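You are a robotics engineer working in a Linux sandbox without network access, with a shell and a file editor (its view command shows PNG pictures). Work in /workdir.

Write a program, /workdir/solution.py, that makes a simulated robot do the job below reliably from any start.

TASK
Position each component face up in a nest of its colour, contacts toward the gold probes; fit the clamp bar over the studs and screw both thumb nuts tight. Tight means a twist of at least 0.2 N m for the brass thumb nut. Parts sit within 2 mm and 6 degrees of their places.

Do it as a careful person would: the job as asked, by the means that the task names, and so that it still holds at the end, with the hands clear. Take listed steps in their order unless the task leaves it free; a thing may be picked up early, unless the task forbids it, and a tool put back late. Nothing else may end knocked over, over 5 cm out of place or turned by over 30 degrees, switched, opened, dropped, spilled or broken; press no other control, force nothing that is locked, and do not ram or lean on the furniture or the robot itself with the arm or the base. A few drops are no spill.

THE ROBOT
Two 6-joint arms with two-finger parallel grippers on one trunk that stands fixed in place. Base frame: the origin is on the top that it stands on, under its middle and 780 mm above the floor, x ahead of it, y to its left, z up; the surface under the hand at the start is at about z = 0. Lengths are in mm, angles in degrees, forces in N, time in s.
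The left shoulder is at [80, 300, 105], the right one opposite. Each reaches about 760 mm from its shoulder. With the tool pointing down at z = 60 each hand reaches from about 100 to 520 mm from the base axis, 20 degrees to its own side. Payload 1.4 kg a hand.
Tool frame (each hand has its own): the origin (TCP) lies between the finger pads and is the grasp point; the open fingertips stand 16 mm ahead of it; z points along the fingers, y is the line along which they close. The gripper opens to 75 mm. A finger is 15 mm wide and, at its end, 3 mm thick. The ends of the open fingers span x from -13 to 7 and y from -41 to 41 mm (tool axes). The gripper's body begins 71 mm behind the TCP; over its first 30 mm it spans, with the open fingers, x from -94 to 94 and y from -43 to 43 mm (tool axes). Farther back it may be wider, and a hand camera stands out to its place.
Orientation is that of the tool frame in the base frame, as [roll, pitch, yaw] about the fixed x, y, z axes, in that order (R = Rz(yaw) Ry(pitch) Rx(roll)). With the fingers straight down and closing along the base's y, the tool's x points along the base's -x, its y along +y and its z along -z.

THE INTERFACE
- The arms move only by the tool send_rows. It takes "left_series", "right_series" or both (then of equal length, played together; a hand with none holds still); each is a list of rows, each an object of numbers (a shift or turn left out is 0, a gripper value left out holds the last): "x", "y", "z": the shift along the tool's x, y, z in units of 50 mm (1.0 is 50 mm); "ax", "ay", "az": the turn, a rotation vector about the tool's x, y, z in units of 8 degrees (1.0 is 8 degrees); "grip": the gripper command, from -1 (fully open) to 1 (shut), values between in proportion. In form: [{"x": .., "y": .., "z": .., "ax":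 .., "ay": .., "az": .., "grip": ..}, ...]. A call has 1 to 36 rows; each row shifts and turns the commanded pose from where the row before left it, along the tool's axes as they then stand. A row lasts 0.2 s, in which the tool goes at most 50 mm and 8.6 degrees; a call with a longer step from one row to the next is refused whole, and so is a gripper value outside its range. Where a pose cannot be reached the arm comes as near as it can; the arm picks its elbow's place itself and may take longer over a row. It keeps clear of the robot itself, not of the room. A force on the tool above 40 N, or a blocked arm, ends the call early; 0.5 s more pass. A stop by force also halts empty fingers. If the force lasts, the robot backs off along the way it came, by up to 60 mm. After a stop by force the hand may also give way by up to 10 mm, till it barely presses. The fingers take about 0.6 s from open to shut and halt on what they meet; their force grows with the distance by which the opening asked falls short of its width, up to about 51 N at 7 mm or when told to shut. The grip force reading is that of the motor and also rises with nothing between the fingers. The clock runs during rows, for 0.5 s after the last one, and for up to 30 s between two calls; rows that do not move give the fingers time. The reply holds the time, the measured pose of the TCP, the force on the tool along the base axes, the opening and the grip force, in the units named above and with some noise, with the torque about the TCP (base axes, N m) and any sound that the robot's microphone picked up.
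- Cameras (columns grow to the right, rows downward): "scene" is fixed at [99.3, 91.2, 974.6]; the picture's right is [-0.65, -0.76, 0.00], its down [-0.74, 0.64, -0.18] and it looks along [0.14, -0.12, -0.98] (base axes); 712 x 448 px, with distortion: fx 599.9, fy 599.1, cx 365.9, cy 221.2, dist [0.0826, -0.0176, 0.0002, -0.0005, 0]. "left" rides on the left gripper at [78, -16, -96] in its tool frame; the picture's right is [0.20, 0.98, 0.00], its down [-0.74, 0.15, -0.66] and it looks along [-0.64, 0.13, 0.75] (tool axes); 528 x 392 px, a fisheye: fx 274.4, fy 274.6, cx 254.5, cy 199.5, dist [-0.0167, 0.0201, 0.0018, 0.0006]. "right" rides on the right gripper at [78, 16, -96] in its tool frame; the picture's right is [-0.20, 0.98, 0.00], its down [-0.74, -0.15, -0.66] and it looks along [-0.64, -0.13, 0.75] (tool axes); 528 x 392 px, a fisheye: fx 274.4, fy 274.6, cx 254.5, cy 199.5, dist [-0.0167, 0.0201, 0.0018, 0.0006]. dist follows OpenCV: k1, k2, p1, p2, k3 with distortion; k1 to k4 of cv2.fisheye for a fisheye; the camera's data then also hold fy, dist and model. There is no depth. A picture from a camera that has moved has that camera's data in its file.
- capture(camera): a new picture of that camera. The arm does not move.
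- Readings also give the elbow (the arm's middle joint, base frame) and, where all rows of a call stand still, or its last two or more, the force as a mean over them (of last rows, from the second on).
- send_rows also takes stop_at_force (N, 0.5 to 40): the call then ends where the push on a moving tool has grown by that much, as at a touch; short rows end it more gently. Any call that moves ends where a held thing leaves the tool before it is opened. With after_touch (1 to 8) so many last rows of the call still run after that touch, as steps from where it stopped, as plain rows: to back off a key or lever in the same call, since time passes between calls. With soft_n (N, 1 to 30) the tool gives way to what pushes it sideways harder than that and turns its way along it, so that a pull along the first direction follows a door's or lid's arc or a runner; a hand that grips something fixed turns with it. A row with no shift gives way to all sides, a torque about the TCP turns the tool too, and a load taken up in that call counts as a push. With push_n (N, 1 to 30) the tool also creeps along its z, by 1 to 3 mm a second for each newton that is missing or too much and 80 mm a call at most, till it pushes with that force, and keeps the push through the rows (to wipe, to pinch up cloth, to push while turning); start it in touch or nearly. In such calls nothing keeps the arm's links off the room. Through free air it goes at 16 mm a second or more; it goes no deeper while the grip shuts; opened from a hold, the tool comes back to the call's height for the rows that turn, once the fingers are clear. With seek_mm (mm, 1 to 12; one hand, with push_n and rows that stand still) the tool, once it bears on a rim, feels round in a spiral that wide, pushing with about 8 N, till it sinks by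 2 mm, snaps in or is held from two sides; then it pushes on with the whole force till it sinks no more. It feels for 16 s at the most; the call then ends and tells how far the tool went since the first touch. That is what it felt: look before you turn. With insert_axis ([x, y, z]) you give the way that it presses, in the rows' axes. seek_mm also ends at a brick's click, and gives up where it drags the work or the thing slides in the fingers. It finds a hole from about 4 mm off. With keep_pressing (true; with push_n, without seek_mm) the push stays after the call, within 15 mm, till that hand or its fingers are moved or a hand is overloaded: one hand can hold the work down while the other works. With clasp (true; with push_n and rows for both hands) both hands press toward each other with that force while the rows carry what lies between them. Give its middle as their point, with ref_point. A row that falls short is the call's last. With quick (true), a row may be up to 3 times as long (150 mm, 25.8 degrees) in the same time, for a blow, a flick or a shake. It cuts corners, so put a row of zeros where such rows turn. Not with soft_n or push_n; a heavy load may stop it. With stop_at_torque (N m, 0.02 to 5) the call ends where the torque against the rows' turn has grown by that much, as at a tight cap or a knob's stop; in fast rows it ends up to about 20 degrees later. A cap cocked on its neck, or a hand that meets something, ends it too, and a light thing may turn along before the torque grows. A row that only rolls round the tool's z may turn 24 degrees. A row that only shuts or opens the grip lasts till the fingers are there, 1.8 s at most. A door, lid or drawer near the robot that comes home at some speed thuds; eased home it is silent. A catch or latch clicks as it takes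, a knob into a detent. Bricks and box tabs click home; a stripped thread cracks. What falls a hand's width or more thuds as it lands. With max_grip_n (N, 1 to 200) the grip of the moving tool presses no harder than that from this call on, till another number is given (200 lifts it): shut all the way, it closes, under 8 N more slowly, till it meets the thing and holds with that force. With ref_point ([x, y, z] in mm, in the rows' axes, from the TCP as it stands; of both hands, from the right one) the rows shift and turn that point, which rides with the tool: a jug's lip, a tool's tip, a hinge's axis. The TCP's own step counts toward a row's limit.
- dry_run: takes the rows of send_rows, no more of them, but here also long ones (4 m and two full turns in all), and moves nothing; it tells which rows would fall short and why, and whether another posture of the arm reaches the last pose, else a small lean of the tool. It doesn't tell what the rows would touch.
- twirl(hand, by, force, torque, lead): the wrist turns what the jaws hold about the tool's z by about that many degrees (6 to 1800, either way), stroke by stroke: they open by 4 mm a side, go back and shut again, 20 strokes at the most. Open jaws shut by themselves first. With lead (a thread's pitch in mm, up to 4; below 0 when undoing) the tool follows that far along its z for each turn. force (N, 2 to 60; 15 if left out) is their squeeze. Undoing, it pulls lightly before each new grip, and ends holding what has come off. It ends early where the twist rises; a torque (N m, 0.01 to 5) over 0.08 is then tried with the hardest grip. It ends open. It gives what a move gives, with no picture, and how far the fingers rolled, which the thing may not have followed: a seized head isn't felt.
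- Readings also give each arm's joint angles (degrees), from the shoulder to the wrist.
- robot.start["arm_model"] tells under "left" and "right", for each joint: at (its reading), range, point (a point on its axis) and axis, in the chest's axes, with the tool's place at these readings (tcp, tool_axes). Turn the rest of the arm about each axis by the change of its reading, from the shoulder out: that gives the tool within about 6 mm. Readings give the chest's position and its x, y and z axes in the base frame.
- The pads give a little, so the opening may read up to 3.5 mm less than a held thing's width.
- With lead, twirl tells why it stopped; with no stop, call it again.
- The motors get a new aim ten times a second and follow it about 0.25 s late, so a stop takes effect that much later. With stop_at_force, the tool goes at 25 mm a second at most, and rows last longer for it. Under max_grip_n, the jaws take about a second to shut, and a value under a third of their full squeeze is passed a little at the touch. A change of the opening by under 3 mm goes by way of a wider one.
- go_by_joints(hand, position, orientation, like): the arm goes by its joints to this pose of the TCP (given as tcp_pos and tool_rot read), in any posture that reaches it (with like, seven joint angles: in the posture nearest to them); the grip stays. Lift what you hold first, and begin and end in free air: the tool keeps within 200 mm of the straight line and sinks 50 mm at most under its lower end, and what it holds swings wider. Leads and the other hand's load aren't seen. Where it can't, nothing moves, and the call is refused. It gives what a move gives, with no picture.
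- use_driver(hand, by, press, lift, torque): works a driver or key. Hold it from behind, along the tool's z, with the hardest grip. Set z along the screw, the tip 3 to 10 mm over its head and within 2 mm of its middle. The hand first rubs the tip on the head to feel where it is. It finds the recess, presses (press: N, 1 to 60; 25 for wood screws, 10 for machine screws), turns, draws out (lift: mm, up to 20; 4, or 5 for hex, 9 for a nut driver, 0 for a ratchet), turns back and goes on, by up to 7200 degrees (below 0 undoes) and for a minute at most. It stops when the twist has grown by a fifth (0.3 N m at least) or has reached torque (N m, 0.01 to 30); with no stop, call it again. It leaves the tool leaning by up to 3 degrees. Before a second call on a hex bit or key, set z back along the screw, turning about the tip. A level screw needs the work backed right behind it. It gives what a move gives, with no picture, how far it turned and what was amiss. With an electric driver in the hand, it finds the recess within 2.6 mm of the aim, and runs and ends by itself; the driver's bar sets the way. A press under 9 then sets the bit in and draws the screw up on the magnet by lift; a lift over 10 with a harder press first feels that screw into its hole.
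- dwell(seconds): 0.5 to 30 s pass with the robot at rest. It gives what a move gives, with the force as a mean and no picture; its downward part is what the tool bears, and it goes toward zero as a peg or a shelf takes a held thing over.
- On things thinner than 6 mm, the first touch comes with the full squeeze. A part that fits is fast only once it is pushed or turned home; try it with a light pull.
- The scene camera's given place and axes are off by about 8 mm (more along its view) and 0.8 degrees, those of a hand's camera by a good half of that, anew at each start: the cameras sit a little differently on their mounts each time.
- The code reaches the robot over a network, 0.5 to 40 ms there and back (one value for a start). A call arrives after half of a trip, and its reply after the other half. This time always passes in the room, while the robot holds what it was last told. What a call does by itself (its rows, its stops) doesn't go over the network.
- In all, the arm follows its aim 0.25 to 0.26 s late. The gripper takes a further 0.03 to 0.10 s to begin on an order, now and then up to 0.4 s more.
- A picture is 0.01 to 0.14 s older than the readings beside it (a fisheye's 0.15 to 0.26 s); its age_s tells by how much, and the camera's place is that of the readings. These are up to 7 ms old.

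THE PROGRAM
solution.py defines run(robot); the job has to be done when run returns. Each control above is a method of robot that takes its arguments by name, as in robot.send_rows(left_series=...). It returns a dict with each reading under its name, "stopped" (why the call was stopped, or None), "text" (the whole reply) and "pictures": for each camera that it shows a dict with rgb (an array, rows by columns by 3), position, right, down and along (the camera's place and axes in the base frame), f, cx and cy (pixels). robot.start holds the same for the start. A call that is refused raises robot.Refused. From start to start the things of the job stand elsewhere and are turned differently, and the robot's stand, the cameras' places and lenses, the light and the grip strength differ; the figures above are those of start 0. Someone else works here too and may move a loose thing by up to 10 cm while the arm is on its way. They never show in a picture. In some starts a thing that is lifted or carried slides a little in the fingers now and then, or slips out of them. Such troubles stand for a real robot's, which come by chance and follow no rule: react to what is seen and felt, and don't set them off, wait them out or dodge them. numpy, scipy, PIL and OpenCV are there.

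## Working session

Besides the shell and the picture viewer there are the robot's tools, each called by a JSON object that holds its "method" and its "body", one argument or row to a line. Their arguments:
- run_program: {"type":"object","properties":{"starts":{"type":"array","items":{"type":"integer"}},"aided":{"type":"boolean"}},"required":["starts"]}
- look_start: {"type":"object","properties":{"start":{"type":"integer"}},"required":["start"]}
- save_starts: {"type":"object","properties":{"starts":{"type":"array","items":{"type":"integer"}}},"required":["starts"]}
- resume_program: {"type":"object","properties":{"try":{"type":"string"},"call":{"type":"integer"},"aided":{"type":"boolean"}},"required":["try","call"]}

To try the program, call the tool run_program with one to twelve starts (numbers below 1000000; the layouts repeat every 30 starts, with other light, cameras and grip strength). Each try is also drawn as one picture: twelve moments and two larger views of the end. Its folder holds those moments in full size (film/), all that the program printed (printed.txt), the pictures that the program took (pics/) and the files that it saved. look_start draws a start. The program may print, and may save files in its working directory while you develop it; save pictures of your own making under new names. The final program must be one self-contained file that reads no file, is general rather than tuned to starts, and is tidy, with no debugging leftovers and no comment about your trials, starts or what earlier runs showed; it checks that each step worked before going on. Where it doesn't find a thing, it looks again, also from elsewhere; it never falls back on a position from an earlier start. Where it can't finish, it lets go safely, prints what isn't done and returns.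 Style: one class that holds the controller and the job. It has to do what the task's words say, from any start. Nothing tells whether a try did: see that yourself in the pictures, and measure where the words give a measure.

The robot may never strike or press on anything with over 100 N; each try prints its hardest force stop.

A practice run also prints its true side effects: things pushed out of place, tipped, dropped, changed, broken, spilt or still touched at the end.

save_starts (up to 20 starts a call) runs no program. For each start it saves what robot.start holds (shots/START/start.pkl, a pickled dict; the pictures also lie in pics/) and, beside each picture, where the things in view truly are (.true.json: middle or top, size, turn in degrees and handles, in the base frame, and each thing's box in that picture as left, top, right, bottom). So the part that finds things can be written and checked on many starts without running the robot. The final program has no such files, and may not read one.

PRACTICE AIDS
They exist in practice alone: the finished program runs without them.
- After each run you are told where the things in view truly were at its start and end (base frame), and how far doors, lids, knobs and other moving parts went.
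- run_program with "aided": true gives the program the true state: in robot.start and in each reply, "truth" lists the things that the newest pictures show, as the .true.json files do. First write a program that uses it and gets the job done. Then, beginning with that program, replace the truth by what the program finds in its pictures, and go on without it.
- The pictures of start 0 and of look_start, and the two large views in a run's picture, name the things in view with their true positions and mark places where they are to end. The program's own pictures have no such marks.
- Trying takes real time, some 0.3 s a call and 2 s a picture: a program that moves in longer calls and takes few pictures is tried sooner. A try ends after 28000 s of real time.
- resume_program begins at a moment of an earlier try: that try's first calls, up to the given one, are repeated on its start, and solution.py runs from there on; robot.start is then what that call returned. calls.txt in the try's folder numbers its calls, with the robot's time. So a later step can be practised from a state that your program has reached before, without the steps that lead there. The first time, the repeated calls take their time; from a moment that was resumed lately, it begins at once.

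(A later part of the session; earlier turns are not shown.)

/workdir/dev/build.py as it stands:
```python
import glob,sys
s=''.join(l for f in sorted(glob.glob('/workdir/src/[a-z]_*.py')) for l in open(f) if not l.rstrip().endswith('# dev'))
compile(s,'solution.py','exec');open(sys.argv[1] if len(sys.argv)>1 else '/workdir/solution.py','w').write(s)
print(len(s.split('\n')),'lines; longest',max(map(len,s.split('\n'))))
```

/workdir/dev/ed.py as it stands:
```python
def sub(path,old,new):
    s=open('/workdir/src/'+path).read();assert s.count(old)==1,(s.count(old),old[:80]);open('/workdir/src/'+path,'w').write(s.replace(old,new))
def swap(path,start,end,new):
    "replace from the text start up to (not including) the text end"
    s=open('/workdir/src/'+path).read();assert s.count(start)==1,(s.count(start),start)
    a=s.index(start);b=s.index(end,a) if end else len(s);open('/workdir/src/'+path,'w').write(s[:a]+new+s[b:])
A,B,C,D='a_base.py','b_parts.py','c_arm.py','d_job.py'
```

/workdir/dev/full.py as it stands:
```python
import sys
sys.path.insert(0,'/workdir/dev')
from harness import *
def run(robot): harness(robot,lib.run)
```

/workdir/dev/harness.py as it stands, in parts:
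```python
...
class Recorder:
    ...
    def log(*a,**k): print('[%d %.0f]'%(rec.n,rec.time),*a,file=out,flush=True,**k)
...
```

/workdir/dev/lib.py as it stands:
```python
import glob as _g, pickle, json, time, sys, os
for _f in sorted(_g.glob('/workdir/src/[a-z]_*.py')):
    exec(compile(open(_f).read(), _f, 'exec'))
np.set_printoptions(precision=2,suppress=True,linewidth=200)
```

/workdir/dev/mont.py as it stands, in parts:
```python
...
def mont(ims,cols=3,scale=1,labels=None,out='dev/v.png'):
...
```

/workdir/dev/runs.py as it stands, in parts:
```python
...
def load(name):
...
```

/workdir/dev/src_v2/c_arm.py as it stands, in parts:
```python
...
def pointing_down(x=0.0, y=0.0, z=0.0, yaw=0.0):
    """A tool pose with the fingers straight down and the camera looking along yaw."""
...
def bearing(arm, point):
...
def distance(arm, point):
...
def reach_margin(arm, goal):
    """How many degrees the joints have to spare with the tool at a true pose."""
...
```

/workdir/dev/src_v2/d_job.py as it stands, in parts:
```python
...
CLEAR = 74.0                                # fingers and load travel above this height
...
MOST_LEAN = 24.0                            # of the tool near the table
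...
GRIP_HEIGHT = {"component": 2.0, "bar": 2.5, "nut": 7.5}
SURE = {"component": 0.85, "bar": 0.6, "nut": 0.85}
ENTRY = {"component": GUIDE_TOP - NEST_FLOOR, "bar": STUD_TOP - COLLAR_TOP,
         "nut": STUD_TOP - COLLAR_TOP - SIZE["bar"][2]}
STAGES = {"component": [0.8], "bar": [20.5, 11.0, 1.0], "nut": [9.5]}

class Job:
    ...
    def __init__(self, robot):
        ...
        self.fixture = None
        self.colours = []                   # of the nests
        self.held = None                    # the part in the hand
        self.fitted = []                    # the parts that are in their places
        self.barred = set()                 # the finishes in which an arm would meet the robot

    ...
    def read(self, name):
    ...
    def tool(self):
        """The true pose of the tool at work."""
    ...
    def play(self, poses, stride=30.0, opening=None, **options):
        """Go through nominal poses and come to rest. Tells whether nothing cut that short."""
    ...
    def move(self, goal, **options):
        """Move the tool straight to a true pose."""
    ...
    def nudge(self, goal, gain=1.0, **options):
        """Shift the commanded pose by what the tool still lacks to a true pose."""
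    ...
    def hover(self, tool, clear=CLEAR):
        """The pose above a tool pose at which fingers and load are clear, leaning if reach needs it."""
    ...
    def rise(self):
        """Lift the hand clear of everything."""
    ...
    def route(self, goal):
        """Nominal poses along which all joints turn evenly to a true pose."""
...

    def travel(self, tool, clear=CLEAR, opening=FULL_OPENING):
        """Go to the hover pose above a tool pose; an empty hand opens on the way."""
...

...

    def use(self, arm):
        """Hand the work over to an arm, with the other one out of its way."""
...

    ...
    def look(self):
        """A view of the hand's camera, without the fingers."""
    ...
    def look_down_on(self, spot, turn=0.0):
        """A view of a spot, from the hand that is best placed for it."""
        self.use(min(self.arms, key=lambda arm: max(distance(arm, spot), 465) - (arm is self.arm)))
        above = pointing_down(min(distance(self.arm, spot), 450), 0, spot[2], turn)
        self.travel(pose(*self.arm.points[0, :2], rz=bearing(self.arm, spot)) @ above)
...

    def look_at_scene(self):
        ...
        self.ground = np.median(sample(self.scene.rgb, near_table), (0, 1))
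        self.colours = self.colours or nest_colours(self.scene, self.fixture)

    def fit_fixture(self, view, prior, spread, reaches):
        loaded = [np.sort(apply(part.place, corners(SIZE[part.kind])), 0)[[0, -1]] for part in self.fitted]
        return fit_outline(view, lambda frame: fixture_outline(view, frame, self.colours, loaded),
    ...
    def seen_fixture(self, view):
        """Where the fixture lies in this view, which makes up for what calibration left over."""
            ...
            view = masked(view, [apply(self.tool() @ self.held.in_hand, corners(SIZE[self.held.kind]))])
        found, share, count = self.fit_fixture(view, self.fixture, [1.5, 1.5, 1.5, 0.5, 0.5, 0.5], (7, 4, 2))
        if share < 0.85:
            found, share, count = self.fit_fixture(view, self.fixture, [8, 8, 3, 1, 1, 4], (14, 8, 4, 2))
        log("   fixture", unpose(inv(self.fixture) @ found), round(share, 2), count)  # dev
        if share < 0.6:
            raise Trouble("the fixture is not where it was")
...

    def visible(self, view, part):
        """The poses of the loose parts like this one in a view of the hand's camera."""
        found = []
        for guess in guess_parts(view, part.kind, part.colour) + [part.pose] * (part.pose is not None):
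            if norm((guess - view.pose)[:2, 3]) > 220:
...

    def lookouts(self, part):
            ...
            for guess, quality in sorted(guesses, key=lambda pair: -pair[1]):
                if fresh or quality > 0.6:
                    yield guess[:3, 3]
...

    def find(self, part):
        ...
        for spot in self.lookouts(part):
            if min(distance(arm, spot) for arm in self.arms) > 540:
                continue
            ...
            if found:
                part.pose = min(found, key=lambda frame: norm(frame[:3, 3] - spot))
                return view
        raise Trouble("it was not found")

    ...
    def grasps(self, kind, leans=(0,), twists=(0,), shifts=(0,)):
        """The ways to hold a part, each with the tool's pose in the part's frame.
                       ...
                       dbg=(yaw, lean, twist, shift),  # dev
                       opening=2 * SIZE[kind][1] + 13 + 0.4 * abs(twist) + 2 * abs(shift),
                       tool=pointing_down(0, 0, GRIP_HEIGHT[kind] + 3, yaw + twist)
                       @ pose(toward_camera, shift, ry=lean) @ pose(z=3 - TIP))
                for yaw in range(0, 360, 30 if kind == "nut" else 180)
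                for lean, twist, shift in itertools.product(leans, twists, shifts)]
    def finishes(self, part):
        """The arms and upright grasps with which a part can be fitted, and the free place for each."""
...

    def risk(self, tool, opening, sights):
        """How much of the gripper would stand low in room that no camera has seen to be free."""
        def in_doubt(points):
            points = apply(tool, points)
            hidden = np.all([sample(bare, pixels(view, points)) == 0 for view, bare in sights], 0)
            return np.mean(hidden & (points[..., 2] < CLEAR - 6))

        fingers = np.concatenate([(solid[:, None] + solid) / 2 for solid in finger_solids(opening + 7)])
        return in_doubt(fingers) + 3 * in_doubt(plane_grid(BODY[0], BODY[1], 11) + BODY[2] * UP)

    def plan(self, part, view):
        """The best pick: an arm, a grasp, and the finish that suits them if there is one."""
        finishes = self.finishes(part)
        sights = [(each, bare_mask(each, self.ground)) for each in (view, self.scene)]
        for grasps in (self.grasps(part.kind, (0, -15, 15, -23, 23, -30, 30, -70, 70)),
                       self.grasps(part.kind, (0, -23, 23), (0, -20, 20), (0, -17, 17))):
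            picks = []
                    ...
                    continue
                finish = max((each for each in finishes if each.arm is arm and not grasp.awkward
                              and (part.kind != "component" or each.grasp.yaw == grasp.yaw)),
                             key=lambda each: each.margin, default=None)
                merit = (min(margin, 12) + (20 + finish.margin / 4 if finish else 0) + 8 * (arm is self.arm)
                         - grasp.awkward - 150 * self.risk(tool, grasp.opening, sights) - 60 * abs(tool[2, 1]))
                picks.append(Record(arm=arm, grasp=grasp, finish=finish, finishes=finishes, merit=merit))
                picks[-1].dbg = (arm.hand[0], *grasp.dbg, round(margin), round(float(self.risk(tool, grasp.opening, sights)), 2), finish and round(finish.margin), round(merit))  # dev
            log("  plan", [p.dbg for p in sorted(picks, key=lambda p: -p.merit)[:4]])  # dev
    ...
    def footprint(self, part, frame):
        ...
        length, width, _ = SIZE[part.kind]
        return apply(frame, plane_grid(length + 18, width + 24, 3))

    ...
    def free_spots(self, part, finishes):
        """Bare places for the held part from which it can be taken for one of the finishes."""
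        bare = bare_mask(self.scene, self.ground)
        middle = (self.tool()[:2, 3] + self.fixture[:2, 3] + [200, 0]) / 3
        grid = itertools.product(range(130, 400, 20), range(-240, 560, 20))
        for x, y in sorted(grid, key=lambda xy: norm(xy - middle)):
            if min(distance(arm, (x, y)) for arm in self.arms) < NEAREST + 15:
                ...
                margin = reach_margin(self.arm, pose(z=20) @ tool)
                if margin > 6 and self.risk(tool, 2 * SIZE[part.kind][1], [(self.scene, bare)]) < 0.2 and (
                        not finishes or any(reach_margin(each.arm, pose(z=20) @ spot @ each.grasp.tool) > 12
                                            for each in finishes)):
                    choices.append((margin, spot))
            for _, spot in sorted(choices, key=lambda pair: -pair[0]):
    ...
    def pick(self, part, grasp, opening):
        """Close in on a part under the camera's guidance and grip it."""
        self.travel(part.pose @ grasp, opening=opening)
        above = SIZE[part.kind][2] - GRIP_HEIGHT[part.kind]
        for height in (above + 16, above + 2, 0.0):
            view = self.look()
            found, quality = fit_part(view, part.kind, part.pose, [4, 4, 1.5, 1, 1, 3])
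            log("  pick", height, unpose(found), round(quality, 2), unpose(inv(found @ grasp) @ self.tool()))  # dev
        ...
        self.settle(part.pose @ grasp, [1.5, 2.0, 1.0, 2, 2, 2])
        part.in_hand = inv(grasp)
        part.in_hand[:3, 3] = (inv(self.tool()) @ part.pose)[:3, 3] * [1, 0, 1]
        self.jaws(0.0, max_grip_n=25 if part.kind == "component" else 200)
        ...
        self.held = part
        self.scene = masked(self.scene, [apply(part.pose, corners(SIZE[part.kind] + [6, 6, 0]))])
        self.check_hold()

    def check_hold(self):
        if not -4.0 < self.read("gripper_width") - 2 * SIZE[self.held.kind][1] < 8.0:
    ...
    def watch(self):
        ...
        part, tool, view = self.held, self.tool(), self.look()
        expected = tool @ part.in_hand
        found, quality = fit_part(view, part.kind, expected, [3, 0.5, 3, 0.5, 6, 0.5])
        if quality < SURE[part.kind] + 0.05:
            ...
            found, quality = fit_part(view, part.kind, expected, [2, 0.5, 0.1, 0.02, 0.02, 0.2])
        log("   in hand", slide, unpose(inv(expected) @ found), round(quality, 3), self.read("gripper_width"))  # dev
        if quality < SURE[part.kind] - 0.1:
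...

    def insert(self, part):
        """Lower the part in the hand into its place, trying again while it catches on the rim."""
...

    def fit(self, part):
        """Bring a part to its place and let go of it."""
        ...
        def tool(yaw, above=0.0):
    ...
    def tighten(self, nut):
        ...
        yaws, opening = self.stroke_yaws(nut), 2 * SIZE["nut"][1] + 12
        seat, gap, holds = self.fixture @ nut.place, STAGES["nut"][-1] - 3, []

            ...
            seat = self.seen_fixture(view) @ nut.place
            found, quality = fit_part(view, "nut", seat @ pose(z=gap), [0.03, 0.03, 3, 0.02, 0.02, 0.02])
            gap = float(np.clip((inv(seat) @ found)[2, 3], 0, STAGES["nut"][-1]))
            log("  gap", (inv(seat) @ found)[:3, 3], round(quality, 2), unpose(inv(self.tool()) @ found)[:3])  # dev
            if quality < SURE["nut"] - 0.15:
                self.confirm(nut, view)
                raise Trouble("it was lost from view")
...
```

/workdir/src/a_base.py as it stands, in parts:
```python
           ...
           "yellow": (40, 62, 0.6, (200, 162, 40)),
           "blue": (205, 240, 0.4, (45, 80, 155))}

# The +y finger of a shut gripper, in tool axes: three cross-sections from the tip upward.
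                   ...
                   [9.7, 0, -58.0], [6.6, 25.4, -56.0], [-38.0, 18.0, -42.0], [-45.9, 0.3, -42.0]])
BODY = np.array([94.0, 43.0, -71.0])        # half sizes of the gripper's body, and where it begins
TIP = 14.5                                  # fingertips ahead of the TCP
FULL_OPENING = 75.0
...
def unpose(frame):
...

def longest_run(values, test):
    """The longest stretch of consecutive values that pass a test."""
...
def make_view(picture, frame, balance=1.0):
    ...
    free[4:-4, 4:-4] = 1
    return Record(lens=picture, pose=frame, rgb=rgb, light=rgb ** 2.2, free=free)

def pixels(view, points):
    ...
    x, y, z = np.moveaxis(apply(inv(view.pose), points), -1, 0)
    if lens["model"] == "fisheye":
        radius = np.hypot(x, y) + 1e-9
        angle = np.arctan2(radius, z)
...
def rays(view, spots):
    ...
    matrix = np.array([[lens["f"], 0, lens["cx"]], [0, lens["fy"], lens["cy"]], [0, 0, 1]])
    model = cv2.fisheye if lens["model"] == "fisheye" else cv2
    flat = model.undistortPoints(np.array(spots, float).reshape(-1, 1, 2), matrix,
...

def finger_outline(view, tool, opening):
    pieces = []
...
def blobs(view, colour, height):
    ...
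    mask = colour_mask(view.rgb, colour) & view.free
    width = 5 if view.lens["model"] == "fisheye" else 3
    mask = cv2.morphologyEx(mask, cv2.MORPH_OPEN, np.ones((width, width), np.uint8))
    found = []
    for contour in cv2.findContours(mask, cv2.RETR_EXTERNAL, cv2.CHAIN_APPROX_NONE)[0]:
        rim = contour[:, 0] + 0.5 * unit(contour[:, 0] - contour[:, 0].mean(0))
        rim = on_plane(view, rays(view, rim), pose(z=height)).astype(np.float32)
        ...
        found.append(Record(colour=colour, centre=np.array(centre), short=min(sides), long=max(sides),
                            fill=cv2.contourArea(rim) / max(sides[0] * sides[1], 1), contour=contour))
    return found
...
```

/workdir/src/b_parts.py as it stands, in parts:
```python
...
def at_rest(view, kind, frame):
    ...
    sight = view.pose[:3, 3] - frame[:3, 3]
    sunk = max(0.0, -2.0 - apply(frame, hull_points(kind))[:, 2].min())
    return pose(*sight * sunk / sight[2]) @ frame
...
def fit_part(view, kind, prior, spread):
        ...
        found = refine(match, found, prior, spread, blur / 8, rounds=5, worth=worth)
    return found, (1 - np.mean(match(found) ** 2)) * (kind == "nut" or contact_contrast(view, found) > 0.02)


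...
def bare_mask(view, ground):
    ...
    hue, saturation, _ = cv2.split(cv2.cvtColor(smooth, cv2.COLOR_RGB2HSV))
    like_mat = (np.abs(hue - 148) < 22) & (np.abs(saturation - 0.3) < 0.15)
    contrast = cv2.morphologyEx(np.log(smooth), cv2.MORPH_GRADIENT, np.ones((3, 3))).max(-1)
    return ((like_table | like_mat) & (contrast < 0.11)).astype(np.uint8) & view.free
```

View /workdir/dev/v.png

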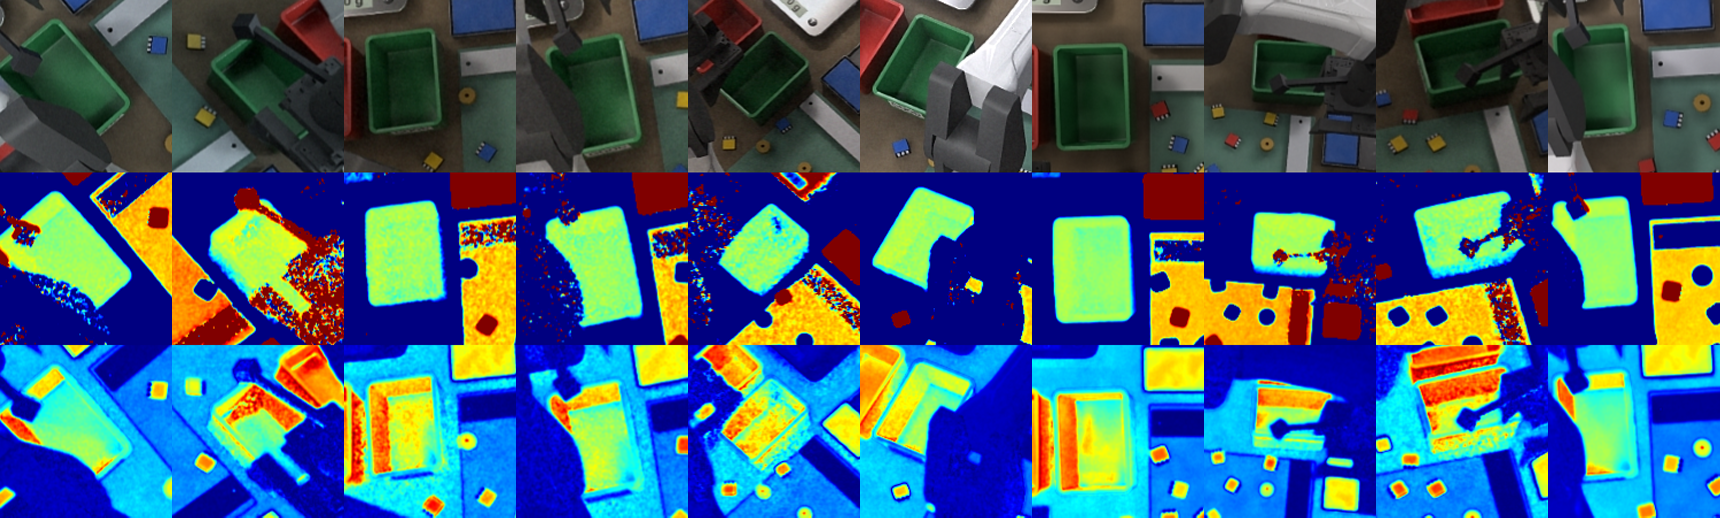

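```bash
cd /workdir/dev; cp -r ../src src_v3; cat > e.py <<'E'
from ed import *
# ---------------- base
sub(A,'''           "blue": (205, 240, 0.4, (45, 80, 155))}
''','''           "blue": (205, 240, 0.4, (45, 80, 155)),
           "green": (100, 143, 0.34, (45, 110, 58))}
BIN_TOP = 60.0
''')
sub(A,'''BODY = np.array([94.0, 43.0, -71.0])        # half sizes of the gripper's body, and where it begins
''','''# The undersides of the gripper's body and of its camera: middle and half sizes.
UNDERSIDES = [((-44, 0, -62), (50, 45)), ((78, 0, -80), (16, 32))]
''')
sub(A,'''def longest_run(''','''def clearance(points, solids):
    """How far points stay from upright convex solids (below 0: how deep they are in one)."""
    ways = np.r_[circle(120), [UP]].T
    return min((points @ ways - (solid @ ways).max(0)).max(1).min() for solid in solids)


def longest_run(''')
sub(A,'''    return Record(lens=picture, pose=frame, rgb=rgb, light=rgb ** 2.2, free=free)''',
'''    return Record(lens=picture, pose=frame, rgb=rgb, light=rgb ** 2.2, free=free,
                  on_hand=picture["model"] == "fisheye")''')
sub(A,'''    if lens["model"] == "fisheye":
        radius''','''    if view.on_hand:
        radius''')
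sub(A,'''cv2.fisheye if lens["model"] == "fisheye" else cv2''','''cv2.fisheye if view.on_hand else cv2''')
sub(A,'''5 if view.lens["model"] == "fisheye" else 3''','''5 if view.on_hand else 3''')
sub(A,'''def finger_outline(''','''def hand_points(opening):
    """Points all over the fingers, and points all over the rest of the hand's underside."""
    fingers = [solid[:, None] * share + solid * (1 - share)
               for solid in finger_solids(opening) for share in (0.25, 0.5)]
    rest = [(plane_grid(*half, 10) + middle).reshape(-1, 3) for middle, half in UNDERSIDES]
    return np.reshape(fingers, (-1, 3)), np.concatenate(rest)


def finger_outline(''')
sub(A,'''fill=cv2.contourArea(rim) / max(sides[0] * sides[1], 1), contour=contour))''','''fill=cv2.contourArea(rim) / max(sides[0] * sides[1], 1), contour=contour[:, 0]))''')
# ---------------- parts
sub(B,'max(0.0, -2.0 - apply','max(0.0, -5.0 - apply')
sub(B,'''    return found, (1 - np.mean(match(found) ** 2)) * (kind == "nut" or contact_contrast(view, found) > 0.02)
''','''    if kind == "component" and view.on_hand and contact_contrast(view, found) < 0.02:
        return found, 0.0
    return found, 1 - np.mean(match(found) ** 2)
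''')
sub(B,'''    like_mat = (np.abs(hue - 148) < 22) & (np.abs(saturation - 0.3) < 0.15)
''','''    like_mat = (np.abs(hue - 148) < 22) & (np.abs(saturation - 0.3) < 0.15) & (colour_mask(view.rgb, "green") == 0)
''')
s=open('/workdir/src/'+B).read()
s+='''

def bin_solids(view):
    """The bins as upright solids, each on the ground that its silhouette covers at both foot and rim."""
    solids = []
    for blob in blobs(view, "green", BIN_TOP) + blobs(view, "red", BIN_TOP):
        if blob.short > 45 and blob.long > 80 and blob.fill > 0.45:
            foot, rim = (cv2.convexHull(on_plane(view, rays(view, blob.contour), pose(z=z)).astype(np.float32))
                         for z in (BIN_TOP / 4, BIN_TOP))
            area, ground = cv2.intersectConvexConvex(foot, rim)
            if area > 0:
                solids.append(np.insert(ground[:, 0], 2, BIN_TOP, 1))
    return solids
'''
open('/workdir/src/'+B,'w').write(s)
# ---------------- job
sub(D,'"bar": 0.6, "nut": 0.85}','"bar": 0.55, "nut": 0.85}')
sub(D,'''        self.colours = []                   # of the nests
''','''        self.colours = []                   # of the nests
        self.bins = []
        self.misses = []                    # the tool poses of picks that failed
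''')
swap(D,'    def travel(self','    def use(self','''    def swing(self, yaw):
        """Draw the arm in and turn it to a bearing, but no farther toward the trunk than it is safe to."""
        base = self.arm.points[0]
        yaw = max(yaw, -50) if base[1] > 0 else min(yaw, 50)
        self.play(self.route(pose(*base[:2], rz=yaw) @ pointing_down(190, 0, 125)), 45.0)

    def travel(self, tool, clear=CLEAR, opening=FULL_OPENING):
        """Go to the hover pose above a tool pose; an empty hand opens on the way."""
        if self.arm.parked:
            self.swing(bearing(self.arm, tool[:3, 3]))
        self.rise()
        way = self.route(self.hover(tool, clear))
        return self.play(way) if self.held else self.play(way, 45.0, opening)

    def park(self):
        self.rise()
        self.swing(bearing(self.arm, self.tool()[:3, 3]))
        self.swing(75 * np.sign(self.arm.points[0, 1]))
        self.arm.parked = True

''')
sub(D,'pointing_down(min(distance(self.arm, spot), 450), 0, spot[2], turn)','pointing_down(min(distance(self.arm, spot) - 20, 450), 0, spot[2], turn)')
sub(D,'''        self.colours = self.colours or nest_colours(self.scene, self.fixture)
''','''        self.colours = self.colours or nest_colours(self.scene, self.fixture)
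        self.bins = bin_solids(self.scene)
        log("bins", [(b.min(0)[:2].round(), b.max(0)[:2].round()) for b in self.bins])  # dev
''')
sub(D,'''        found, share, count = self.fit_fixture(view, self.fixture, [1.5, 1.5, 1.5, 0.5, 0.5, 0.5], (7, 4, 2))
        if share < 0.85:
            found, share, count = self.fit_fixture(view, self.fixture, [8, 8, 3, 1, 1, 4], (14, 8, 4, 2))
        log("   fixture", unpose(inv(self.fixture) @ found), round(share, 2), count)  # dev
''','''        found, share, _ = self.fit_fixture(view, self.fixture, [1.5, 1.5, 1.5, 0.5, 0.5, 0.5], (7, 4, 2))
        if share < 0.8:
            moved, better, _ = self.fit_fixture(view, self.fixture, [8, 8, 3, 1, 1, 4], (14, 8, 4, 2))
            log("   wide", round(share, 2), round(better, 2))  # dev
            if better > share + 0.1:
                found, share = moved, better
        log("   fixture", unpose(inv(self.fixture) @ found), round(share, 2), _)  # dev
''')
sub(D,'''    def visible(self, view, part):
        """The poses of the loose parts like this one in a view of the hand's camera."""
        found = []
''','''    def without_lookalikes(self, view, part):
        """For a nut, the view without the other things on the fixture that look like brass."""
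        if part.kind != "nut":
            return view
        solids = [corners((NEST[0], 10, 14)) + [x, 29 * np.sign(y), PLATE[2]]
                  for (x, y), colour in zip(NESTS, self.colours) if colour == "yellow"]
        solids += [apply(other.place, hull_points("nut"))
                   for other in self.fitted if other.kind == "nut" and other is not part]
        return masked(view, [apply(self.fixture, solid) for solid in solids], 2)

    def visible(self, view, part):
        """The poses of the loose parts like this one in a view of the hand's camera."""
        found, view = [], self.without_lookalikes(view, part)
''')
sub(D,'''                if fresh or quality > 0.6:''','''                if quality > (0.3 if fresh else 0.6):''')
sub(D,'for arm in self.arms) > 540:','for arm in self.arms) > 520:')
sub(D,'''                       opening=2 * SIZE[kind][1] + 13 + 0.4 * abs(twist) + 2 * abs(shift),''',
'''                       opening=2 * SIZE[kind][int(yaw % 180 == 0)] + 13 + 0.4 * abs(twist) + 2 * abs(shift),''')
sub(D,'''range(0, 360, 30 if kind == "nut" else 180)''','''range(0, 360, {"component": 90, "bar": 180, "nut": 30}[kind])''')
sub(D,'''        found = []
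        for arm, place, grasp in itertools.product(self.arms, places, self.grasps(part.kind)):
''','''        grasps = [grasp for grasp in self.grasps(part.kind) if part.kind == "nut" or grasp.yaw % 180 == 0]
        found = []
        for arm, place, grasp in itertools.product(self.arms, places, grasps):
''')
swap(D,'    def risk(self','    def plan(self','''    def risk(self, tool, opening, sights):
        """How near the hand would come to the bins and the fixture, plus how much of it would stand
        low in room that no camera has seen to be free. It is 0 where there is plenty of room."""
        def in_doubt(points):
            hidden = np.all([sample(bare, pixels(view, points)) == 0 for view, bare in sights], 0)
            return np.mean(hidden & (points[:, 2] < CLEAR - 6))

        fixture = [corners(PLATE), corners((58, 39, COLLAR_TOP))]
        fixture += [corners((5, 5, STUD_TOP)) + [x, 0, 0] for x in (-STUD_X, STUD_X)]
        fixture += [apply(part.place, hull_points(part.kind)) for part in self.fitted]
        fingers, rest = (apply(tool, points) for points in hand_points(opening + 5))
        room = clearance(np.r_[fingers, rest], self.bins + [apply(self.fixture, solid) for solid in fixture])
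        self.dbg = round(room)  # dev
        return in_doubt(fingers) + 2 * in_doubt(rest) + max(0.0, 6 - room) / 25

''')
sub(D,'''                finish = max((each for each in finishes if each.arm is arm and not grasp.awkward
''','''                missed = sum(norm(unpose(inv(miss) @ tool)) < 12 for miss in self.misses)
                finish = max((each for each in finishes if each.arm is arm and not grasp.awkward
''')
sub(D,'''                         - grasp.awkward - 150 * self.risk(tool, grasp.opening, sights) - 60 * abs(tool[2, 1]))
''','''                         - 150 * self.risk(tool, grasp.opening, sights)
                         - grasp.awkward - 60 * abs(tool[2, 1]) - 20 * missed)
''')
sub(D,'''round(float(self.risk(tool, grasp.opening, sights)), 2), finish''','''round(float(self.risk(tool, grasp.opening, sights)), 2), self.dbg, finish''')
sub(D,'plane_grid(length + 18, width + 24, 3)','plane_grid(length + 20, width + 24, 3)')
sub(D,'''self.risk(tool, 2 * SIZE[part.kind][1], [(self.scene, bare)]) < 0.2 and (
                        not finishes or any(reach_margin(each.arm, pose(z=20) @ spot @ each.grasp.tool) > 12
                                            for each in finishes)):
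''','''roomy(tool) and (not finishes or any(
                        reach_margin(each.arm, pose(z=20) @ spot @ each.grasp.tool) > 12
                        and roomy(spot @ each.grasp.tool) for each in finishes)):
''')
sub(D,'''        """Bare places for the held part from which it can be taken for one of the finishes."""
''','''        """Bare places for the held part from which it can be taken for one of the finishes."""
        def roomy(tool):
            return self.risk(tool, 2 * SIZE[part.kind][1] + 13, [(self.scene, bare)]) < 0.12

''')
sub(D,'''        self.travel(part.pose @ grasp, opening=opening)
''','''        self.misses.append(part.pose @ grasp)
        self.travel(part.pose @ grasp, opening=opening)
''')
sub(D,'''            view = self.look()
            found, quality = fit_part(view, part.kind, part.pose, [4, 4, 1.5, 1, 1, 3])''','''            view = self.without_lookalikes(self.look(), part)
            found, quality = fit_part(view, part.kind, part.pose, [4, 4, 1.5, 1, 1, 3])''')
sub(D,'''        part.in_hand = inv(grasp)
''','''        if norm((part.pose @ grasp - self.tool())[:3, 3]) > 4.5:
            raise Trouble("something is in the way of the hand")
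        part.in_hand = inv(grasp)
''')
sub(D,'''[6, 6, 0]))])
        self.check_hold()
''','''[6, 6, 0]))])
        self.check_hold()
        self.misses.pop()
''')
swap(D,'''        expected = tool @ part.in_hand
''','''        log("   in hand"''','''        expected, plain = tool @ part.in_hand, self.without_lookalikes(view, part)
        found, quality = fit_part(plain, part.kind, expected, [3, 0.5, 3, 0.5, 6, 0.5])
        if quality < SURE[part.kind] + 0.05:
            found, quality = max((fit_part(plain, part.kind, expected @ pose(x, 0, -2, ry=tilt), [3, 1, 3, 2, 6, 2])
                                  for x in (-8, -4, 0, 4, 8) for tilt in (-10, 0, 10)), key=lambda pair: pair[1])
        slide = unpose(inv(expected) @ found)
        if part.kind == "component" and np.all(np.abs(slide) < [3, 2.5, 3, 5, 5, 5]):
            # One picture tells little of so small a part's distance and tilt.
            found, quality = fit_part(view, part.kind, expected @ pose(z=slide[2] / 4), [2, 0.5, 0.1, 0.02, 0.02, 0.2])
''')
swap(D,'    def insert(self','    def fit(self','''    def jiggle(self, part):
        """Twist and tap the part where it may bear on a rim, toward the camera and then away from it."""
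        start, twist = self.arm.command, np.degrees(0.9 / SIZE[part.kind][0])
        toward = np.sign(part.in_hand[0, 0])
        for side in (toward, -toward):
            way = [pose(side * (2 + step / 2), 0, 5 * (step % 2 == 0), rz=twist * (-1) ** step) for step in range(6)]
            self.play([start @ part.in_hand @ step @ inv(part.in_hand) for step in np.repeat(way, 2, 0)] + [start])

    def is_down(self, part, place, stage):
        """Whether the part in the hand has come down to a height above its place.

        A component on the guides is only a little higher than in them, but it then shows beside its place.
        """
        at, eye = ((inv(place) @ self.tool() @ frame)[:3, 3] for frame in (part.in_hand, self.arm.mount))
        beside = (at - (eye - at) * at[2] / (eye - at)[2])[:2]
        log("    at", unpose(inv(place) @ self.tool() @ part.in_hand), beside, self.read("ft_force"))  # dev
        if part.kind == "component":
            return at[2] < ENTRY["component"] and np.all(np.abs(beside) < [1.3, 2.2])
        return at[2] < stage + 1

    def insert(self, part):
        """Lower the part in the hand into its place, trying again while it catches on the rim."""
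        entry, stages, fixture = ENTRY[part.kind], STAGES[part.kind], self.fixture

        def goal(above, aim=0.0):
            return fixture @ part.place @ pose(aim, 0, above) @ inv(part.in_hand)

        self.travel(goal(entry + 10))
        fixture = self.watch()
        for aim in np.array([0, 0, 1, -1, 0]) + 0.4 * (part.kind == "component"):
            log("  AIM", aim)  # dev
            if 180 - tilt_of(goal(0)) > MOST_LEAN or not self.move(goal(entry + 10), stride=20.0):
                raise Trouble("it sits too far askew in the fingers")
            for above in (6.0, 3.5, 1.5):
                if above > 3:
                    fixture = self.watch()
                self.nudge(goal(entry + above, aim))
                self.is_down(part, fixture @ part.place, 0)  # dev
            for stage in stages:
                self.nudge(goal(stage - 3.5, aim), stride=4.0)
                if not self.is_down(part, fixture @ part.place, stage) or part.kind == "component":
                    if part.kind != "component": log("  JIGGLE")  # dev
                    self.jiggle(part)
                if stage == stages[0]:
                    fixture = self.watch()
                if not self.is_down(part, fixture @ part.place, stage):
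                    break
            else:
                return
        raise Trouble("it does not go into its place")

    def gap_under(self, view, nut, seat):
        """How far above the bar a view shows a nut on its stud; None if it does not show it there."""
        view = self.without_lookalikes(view, nut)
        found, quality = max((fit_part(view, "nut", seat @ pose(z=gap), [0.03, 0.03, 3, 0.02, 0.02, 0.02])
                              for gap in (2, 9)), key=lambda pair: pair[1])
        gap = (inv(seat) @ found)[2, 3]
        log("  gap", round(gap, 2), round(quality, 2), unpose(inv(self.tool()) @ found)[:3])  # dev
        return max(gap, 0.0) if quality > SURE["nut"] - 0.15 and -3 < gap < ENTRY["nut"] + 2 else None

    def shows_in_place(self, view, part):
        place = self.seen_fixture(view) @ part.place
        if part.kind == "nut":
            return self.gap_under(view, part, place) is not None
        found, quality = fit_part(view, part.kind, place, [1, 1, 1, 3, 3, 3])
        miss = unpose(inv(place) @ found)
        log("  check", part.name, miss, round(quality, 2))  # dev
        return quality > SURE[part.kind] and np.all(np.abs(miss) < [2, 2, 2.5, 4.5, 4.5, 5])

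    def confirm(self, part, view):
        """Check a fitted part, from elsewhere too if this view leaves a doubt; else count it as loose."""
        spot = (self.fixture @ part.place)[:3, 3]
        views = itertools.chain([view], (self.look_down_on(spot, turn) for turn in (-40, 40)))
        if not any(self.shows_in_place(each, part) for each in views):
            self.fitted = [other for other in self.fitted if other is not part]
            raise Trouble(f"the {part.name} does not sit in its place")

''')
sub(D,'STAGES = {"component": [0.8], "bar": [20.5, 11.0, 1.0], "nut": [9.5]}','STAGES = {"component": [1.2], "bar": [20.0, 11.0, 1.0], "nut": [9.0]}')
sub(D,'''self.fixture @ nut.place, STAGES["nut"][-1] - 3, []''','''self.fixture @ nut.place, ENTRY["nut"] / 2, []''')
swap(D,'''            found, quality = fit_part(view, "nut", seat @ pose(z=gap), [0.03, 0.03, 3, 0.02, 0.02, 0.02])
            gap = float''','''                self.confirm(nut, view)''','''            gap = self.gap_under(view, nut, seat)
            if gap is None:
''')
E
python3 e.py && python3 build.py /tmp/b.py && grep -n "COLOURS" ../src/*.py; grep -n "\.contour\|\.fill" ../src/*.py
```

```text
1470 lines; longest 119
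../src/a_base.py:37:COLOURS = {"red": (-20, 15, 0.45, (170, 48, 42)),
../src/a_base.py:225:    low, high, least, _ = COLOURS[colour]
../src/a_base.py:252:    typical = (np.array(COLOURS[colour][3]) / 255) ** 2.2
../src/a_base.py:369:    centres = np.array([blob.centre for colour in COLOURS for blob in blobs(view, colour, NEST_FLOOR)
../src/a_base.py:388:    masks = {colour: colour_mask(view.rgb, colour) for colour in COLOURS}
../src/a_base.py:208:        cv2.fillConvexPoly(free, hull, 0)
../src/a_base.py:360:                            fill=cv2.contourArea(rim) / max(sides[0] * sides[1], 1), contour=contour[:, 0]))
../src/b_parts.py:23:    spots = np.argwhere(cv2.fillConvexPoly(np.zeros_like(view.free), hull, 1) & view.free)[:, ::-1]
../src/b_parts.py:24:    return spots if len(spots) > max(80, 0.6 * cv2.contourArea(hull)) else None
../src/b_parts.py:219:        if blob.short > 45 and blob.long > 80 and blob.fill > 0.45:
../src/b_parts.py:220:            foot, rim = (cv2.convexHull(on_plane(view, rays(view, blob.contour), pose(z=z)).astype(np.float32))
```

```bash
cd /workdir/dev; cat > e.py <<'E'
from ed import *
sub(A,'BIN_TOP = 60.0\n','NEST_COLOURS, BIN_COLOURS, BIN_TOP = ("red", "yellow", "blue"), ("green", "red"), 60.0\n')
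sub(A,'for colour in COLOURS for blob','for colour in NEST_COLOURS for blob')
sub(A,'colour) for colour in COLOURS}','colour) for colour in NEST_COLOURS}')
sub(B,'for blob in blobs(view, "green", BIN_TOP) + blobs(view, "red", BIN_TOP):','for blob in (each for colour in BIN_COLOURS for each in blobs(view, colour, BIN_TOP)):')
E
python3 e.py; cd ..; cat > dev/t9.py <<'E'
import sys;sys.path.insert(0,'/workdir/dev')
from lib import *
import runs
from mont import mont
from tn import overlay
ims=[];lab=[]
for r in ('018_start3','018_start4','018_start6'):
    L=runs.load(r)
    for i,(m,kw,rep) in enumerate(L['calls']):
        if m=='capture' and kw['camera']=='scene':
            p=rep['pictures']['scene'];v=make_view(p,given_pose(p));fx=spot_fixture(v);v=make_view(p,v.pose,white_balance(v,fx))
            T=L['start']['truth'];T=T if isinstance(T,list) else sum([t['things'] if isinstance(t,dict) else t for t in T.values()],[])
            b=[t for t in T if t['name']=='clamp bar'][0]['centre'];f=[t for t in T if t['name']=='test fixture'][0]['centre']
            off=fx[:2,3]-f[:2]
            print(r,[(s.min(0)[:2]-off,s.max(0)[:2]-off) for s in bin_solids(v)],np.array(b[:2])+[-105,112],np.array(b[:2])+[45,212])
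            print([(g[:2,3].round(),round(fit_part(v,'nut',g,[4,4,1,1,1,8])[1],2)) for g in guess_nuts(v)])
            print([[round(fit_part(v,'component',g,[4,4,1,1,1,8])[1],2) for g in guess_components(v,c)] for c in NEST_COLOURS])
            break
j,V=runs.views('018_start6')
for n in (425,449,473,499):
    v=V[n].view
    for g in guess_nuts(v):
        if norm((g-v.pose)[:2,3])<220:
            f,q=lying_nut(v,g);ims.append(overlay(v,f));lab.append('%d %.2f %d'%(n,q,tilt_of(f)))
mont(ims,7,1,lab,'/workdir/dev/v.png')
E
python3 dev/t9.py
```

```text
018_start3 [(array([242.83, 468.7 ]), array([390.11, 567.02])), (array([240.17, 603.46]), array([393.92, 697.97]))] [235. 460.] [385. 560.]
[(array([231., 127.]), np.float64(-0.43)), (array([224., 193.]), np.float64(0.87)), (array([211., 362.]), np.float64(0.61)), (array([294., 266.]), np.float64(0.63)), (array([356., 213.]), np.float64(0.85)), (array([619., 304.]), np.float64(0.65))]
[[np.float64(0.84), np.float64(0.78)], [np.float64(0.84), np.float64(0.88), np.float64(0.9)], [np.float64(0.79), np.float64(0.59)]]
018_start4 [(array([290.13, 312.54]), array([440.57, 415.92])), (array([284.14, 445.67]), array([446.13, 544.46]))] [285. 310.] [435. 410.]
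[(array([ 333., -108.]), np.float64(-0.85)), (array([374., -64.]), np.float64(-0.79)), (array([367.,  45.]), np.float64(0.72)), (array([662., 139.]), np.float64(0.55)), (array([354., 203.]), np.float64(0.87)), (array([317., 257.]), np.float64(0.87)), (array([267., 248.]), np.float64(0.65))]
[[np.float64(0.82), np.float64(0.97), np.float64(0.89), np.float64(0.92)], [np.float64(0.92), np.float64(0.93), np.float64(0.93)], [np.float64(0.94), np.float64(0.87), np.float64(0.85)]]
018_start6 [(array([286.58, 363.92]), array([436.73, 465.26])), (array([280.85, 501.74]), array([439.92, 596.42]))] [285. 360.] [435. 460.]
[(array([212.,  51.]), np.float64(-0.46)), (array([649., 201.]), np.float64(0.57)), (array([339., 138.]), np.float64(0.81)), (array([315., 318.]), np.float64(0.78)), (array([242., 339.]), np.float64(0.41)), (array([215., 385.]), np.float64(0.57))]
[[np.float64(0.75), np.float64(0.8)], [np.float64(0.86), np.float64(0.7), np.float64(0.88)], [np.float64(0.83), np.float64(0.83), np.float64(0.73)]]
```

View /workdir/dev/v.png

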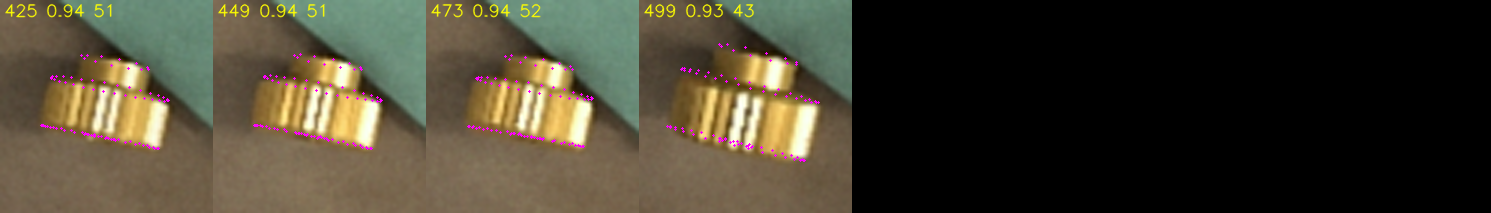

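```bash
cd /workdir/dev; cat > e.py <<'E'
from ed import *
sub(D,'''        self.bins = []
''','')
sub(D,'''        self.bins = bin_solids(self.scene)
        log("bins", [(b.min(0)[:2].round(), b.max(0)[:2].round()) for b in self.bins])  # dev
''','''        log("bins", [(b.min(0)[:2].round(), b.max(0)[:2].round()) for b in bin_solids(self.scene)])  # dev
''')
sub(D,'''                part.pose = min(found, key=lambda frame: norm(frame[:3, 3] - spot))
                return view
''','''                nearest = min(found, key=lambda frame: norm(frame[:3, 3] - spot))
                if part.pose is None and norm(nearest[:2, 3] - spot[:2]) < 15:
                    # Make the scene camera agree with the hand's around the part.
                    self.scene.pose = pose(*nearest[:2, 3] - spot[:2]) @ self.scene.pose
                part.pose = nearest
                return view
''')
swap(D,'    def risk(self','    def plan(self','''    def risk_from(self, views):
        """A function that tells how cramped the hand would be at a pose; 0 means plenty of room.

        It counts nearness to the bins and the fixture, and standing low in room that no view shows free.
        """
        sights = [(view, bare_mask(view, self.ground)) for view in views]
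        solids = [corners(PLATE), corners((58, 39, COLLAR_TOP))]
        solids += [corners((5, 5, STUD_TOP)) + [x, 0, 0] for x in (-STUD_X, STUD_X)]
        solids += [apply(part.place, hull_points(part.kind)) for part in self.fitted]
        solids = [apply(self.fixture, solid) for solid in solids] + bin_solids(self.scene)

        def in_doubt(points):
            hidden = np.all([sample(bare, pixels(view, points)) == 0 for view, bare in sights], 0)
            return np.mean(hidden & (points[:, 2] < CLEAR - 6))

        def risk(tool, opening):
            fingers, rest = (apply(tool, points) for points in hand_points(opening + 5))
            self.dbg = round(clearance(np.r_[fingers, rest], solids))  # dev
            return in_doubt(fingers) + 2 * in_doubt(rest) + max(0, 6 - clearance(np.r_[fingers, rest], solids)) / 25

        return risk

''')
sub(D,'''        finishes = self.finishes(part)
        sights = [(each, bare_mask(each, self.ground)) for each in (view, self.scene)]
''','''        finishes, risk = self.finishes(part), self.risk_from([view, self.scene])
''')
sub(D,'''                         - 150 * self.risk(tool, grasp.opening, sights)
                         - grasp.awkward - 60 * abs(tool[2, 1]) - 20 * missed)
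''','''                         - 150 * risk(tool, grasp.opening) - grasp.awkward - 60 * abs(tool[2, 1]) - 20 * missed)
''')
sub(D,'self.risk(tool, grasp.opening, sights)), 2)','risk(tool, grasp.opening)), 2)')
sub(D,'self.risk(tool, 2 * SIZE[part.kind][1] + 13, [(self.scene, bare)])','risk(tool, 2 * SIZE[part.kind][1] + 13)')
sub(D,'        bare = bare_mask(self.scene, self.ground)\n','        bare, risk = bare_mask(self.scene, self.ground), self.risk_from([self.scene])\n')
sub(A,'''    ways = np.r_[circle(120), [UP]].T
    return min((points @ ways - (solid @ ways).max(0)).max(1).min() for solid in solids)
''','''    ways = np.r_[circle(120), [UP]].T
    reaches = points @ ways
    return min((reaches - (solid @ ways).max(0)).max(1).min() for solid in solids)
''')
E
python3 e.py; cd ..; python3 dev/build.py /tmp/b.py; cp dev/full.py solution.py; python3 - <<'E'
import sys;sys.path.insert(0,'/workdir/dev')
from harness import *
import runs
j,V=runs.views('018_start6');j.misses=[];j.scene.on_hand=False
r=j.risk_from([j.scene]);t=time.time()
for i in range(100): r(pointing_down(300,330,16,30),37)
print(time.time()-t,r(pointing_down(300,330,16,30),37),j.dbg)
t=time.time()
for i in range(100): reach_margin(j.arms[0],pointing_down(300,330,16,30))
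print(time.time()-t)
E
```

```text
1478 lines; longest 119
0.1479332447052002 1.5521718749999995 -12
0.5349457263946533
```

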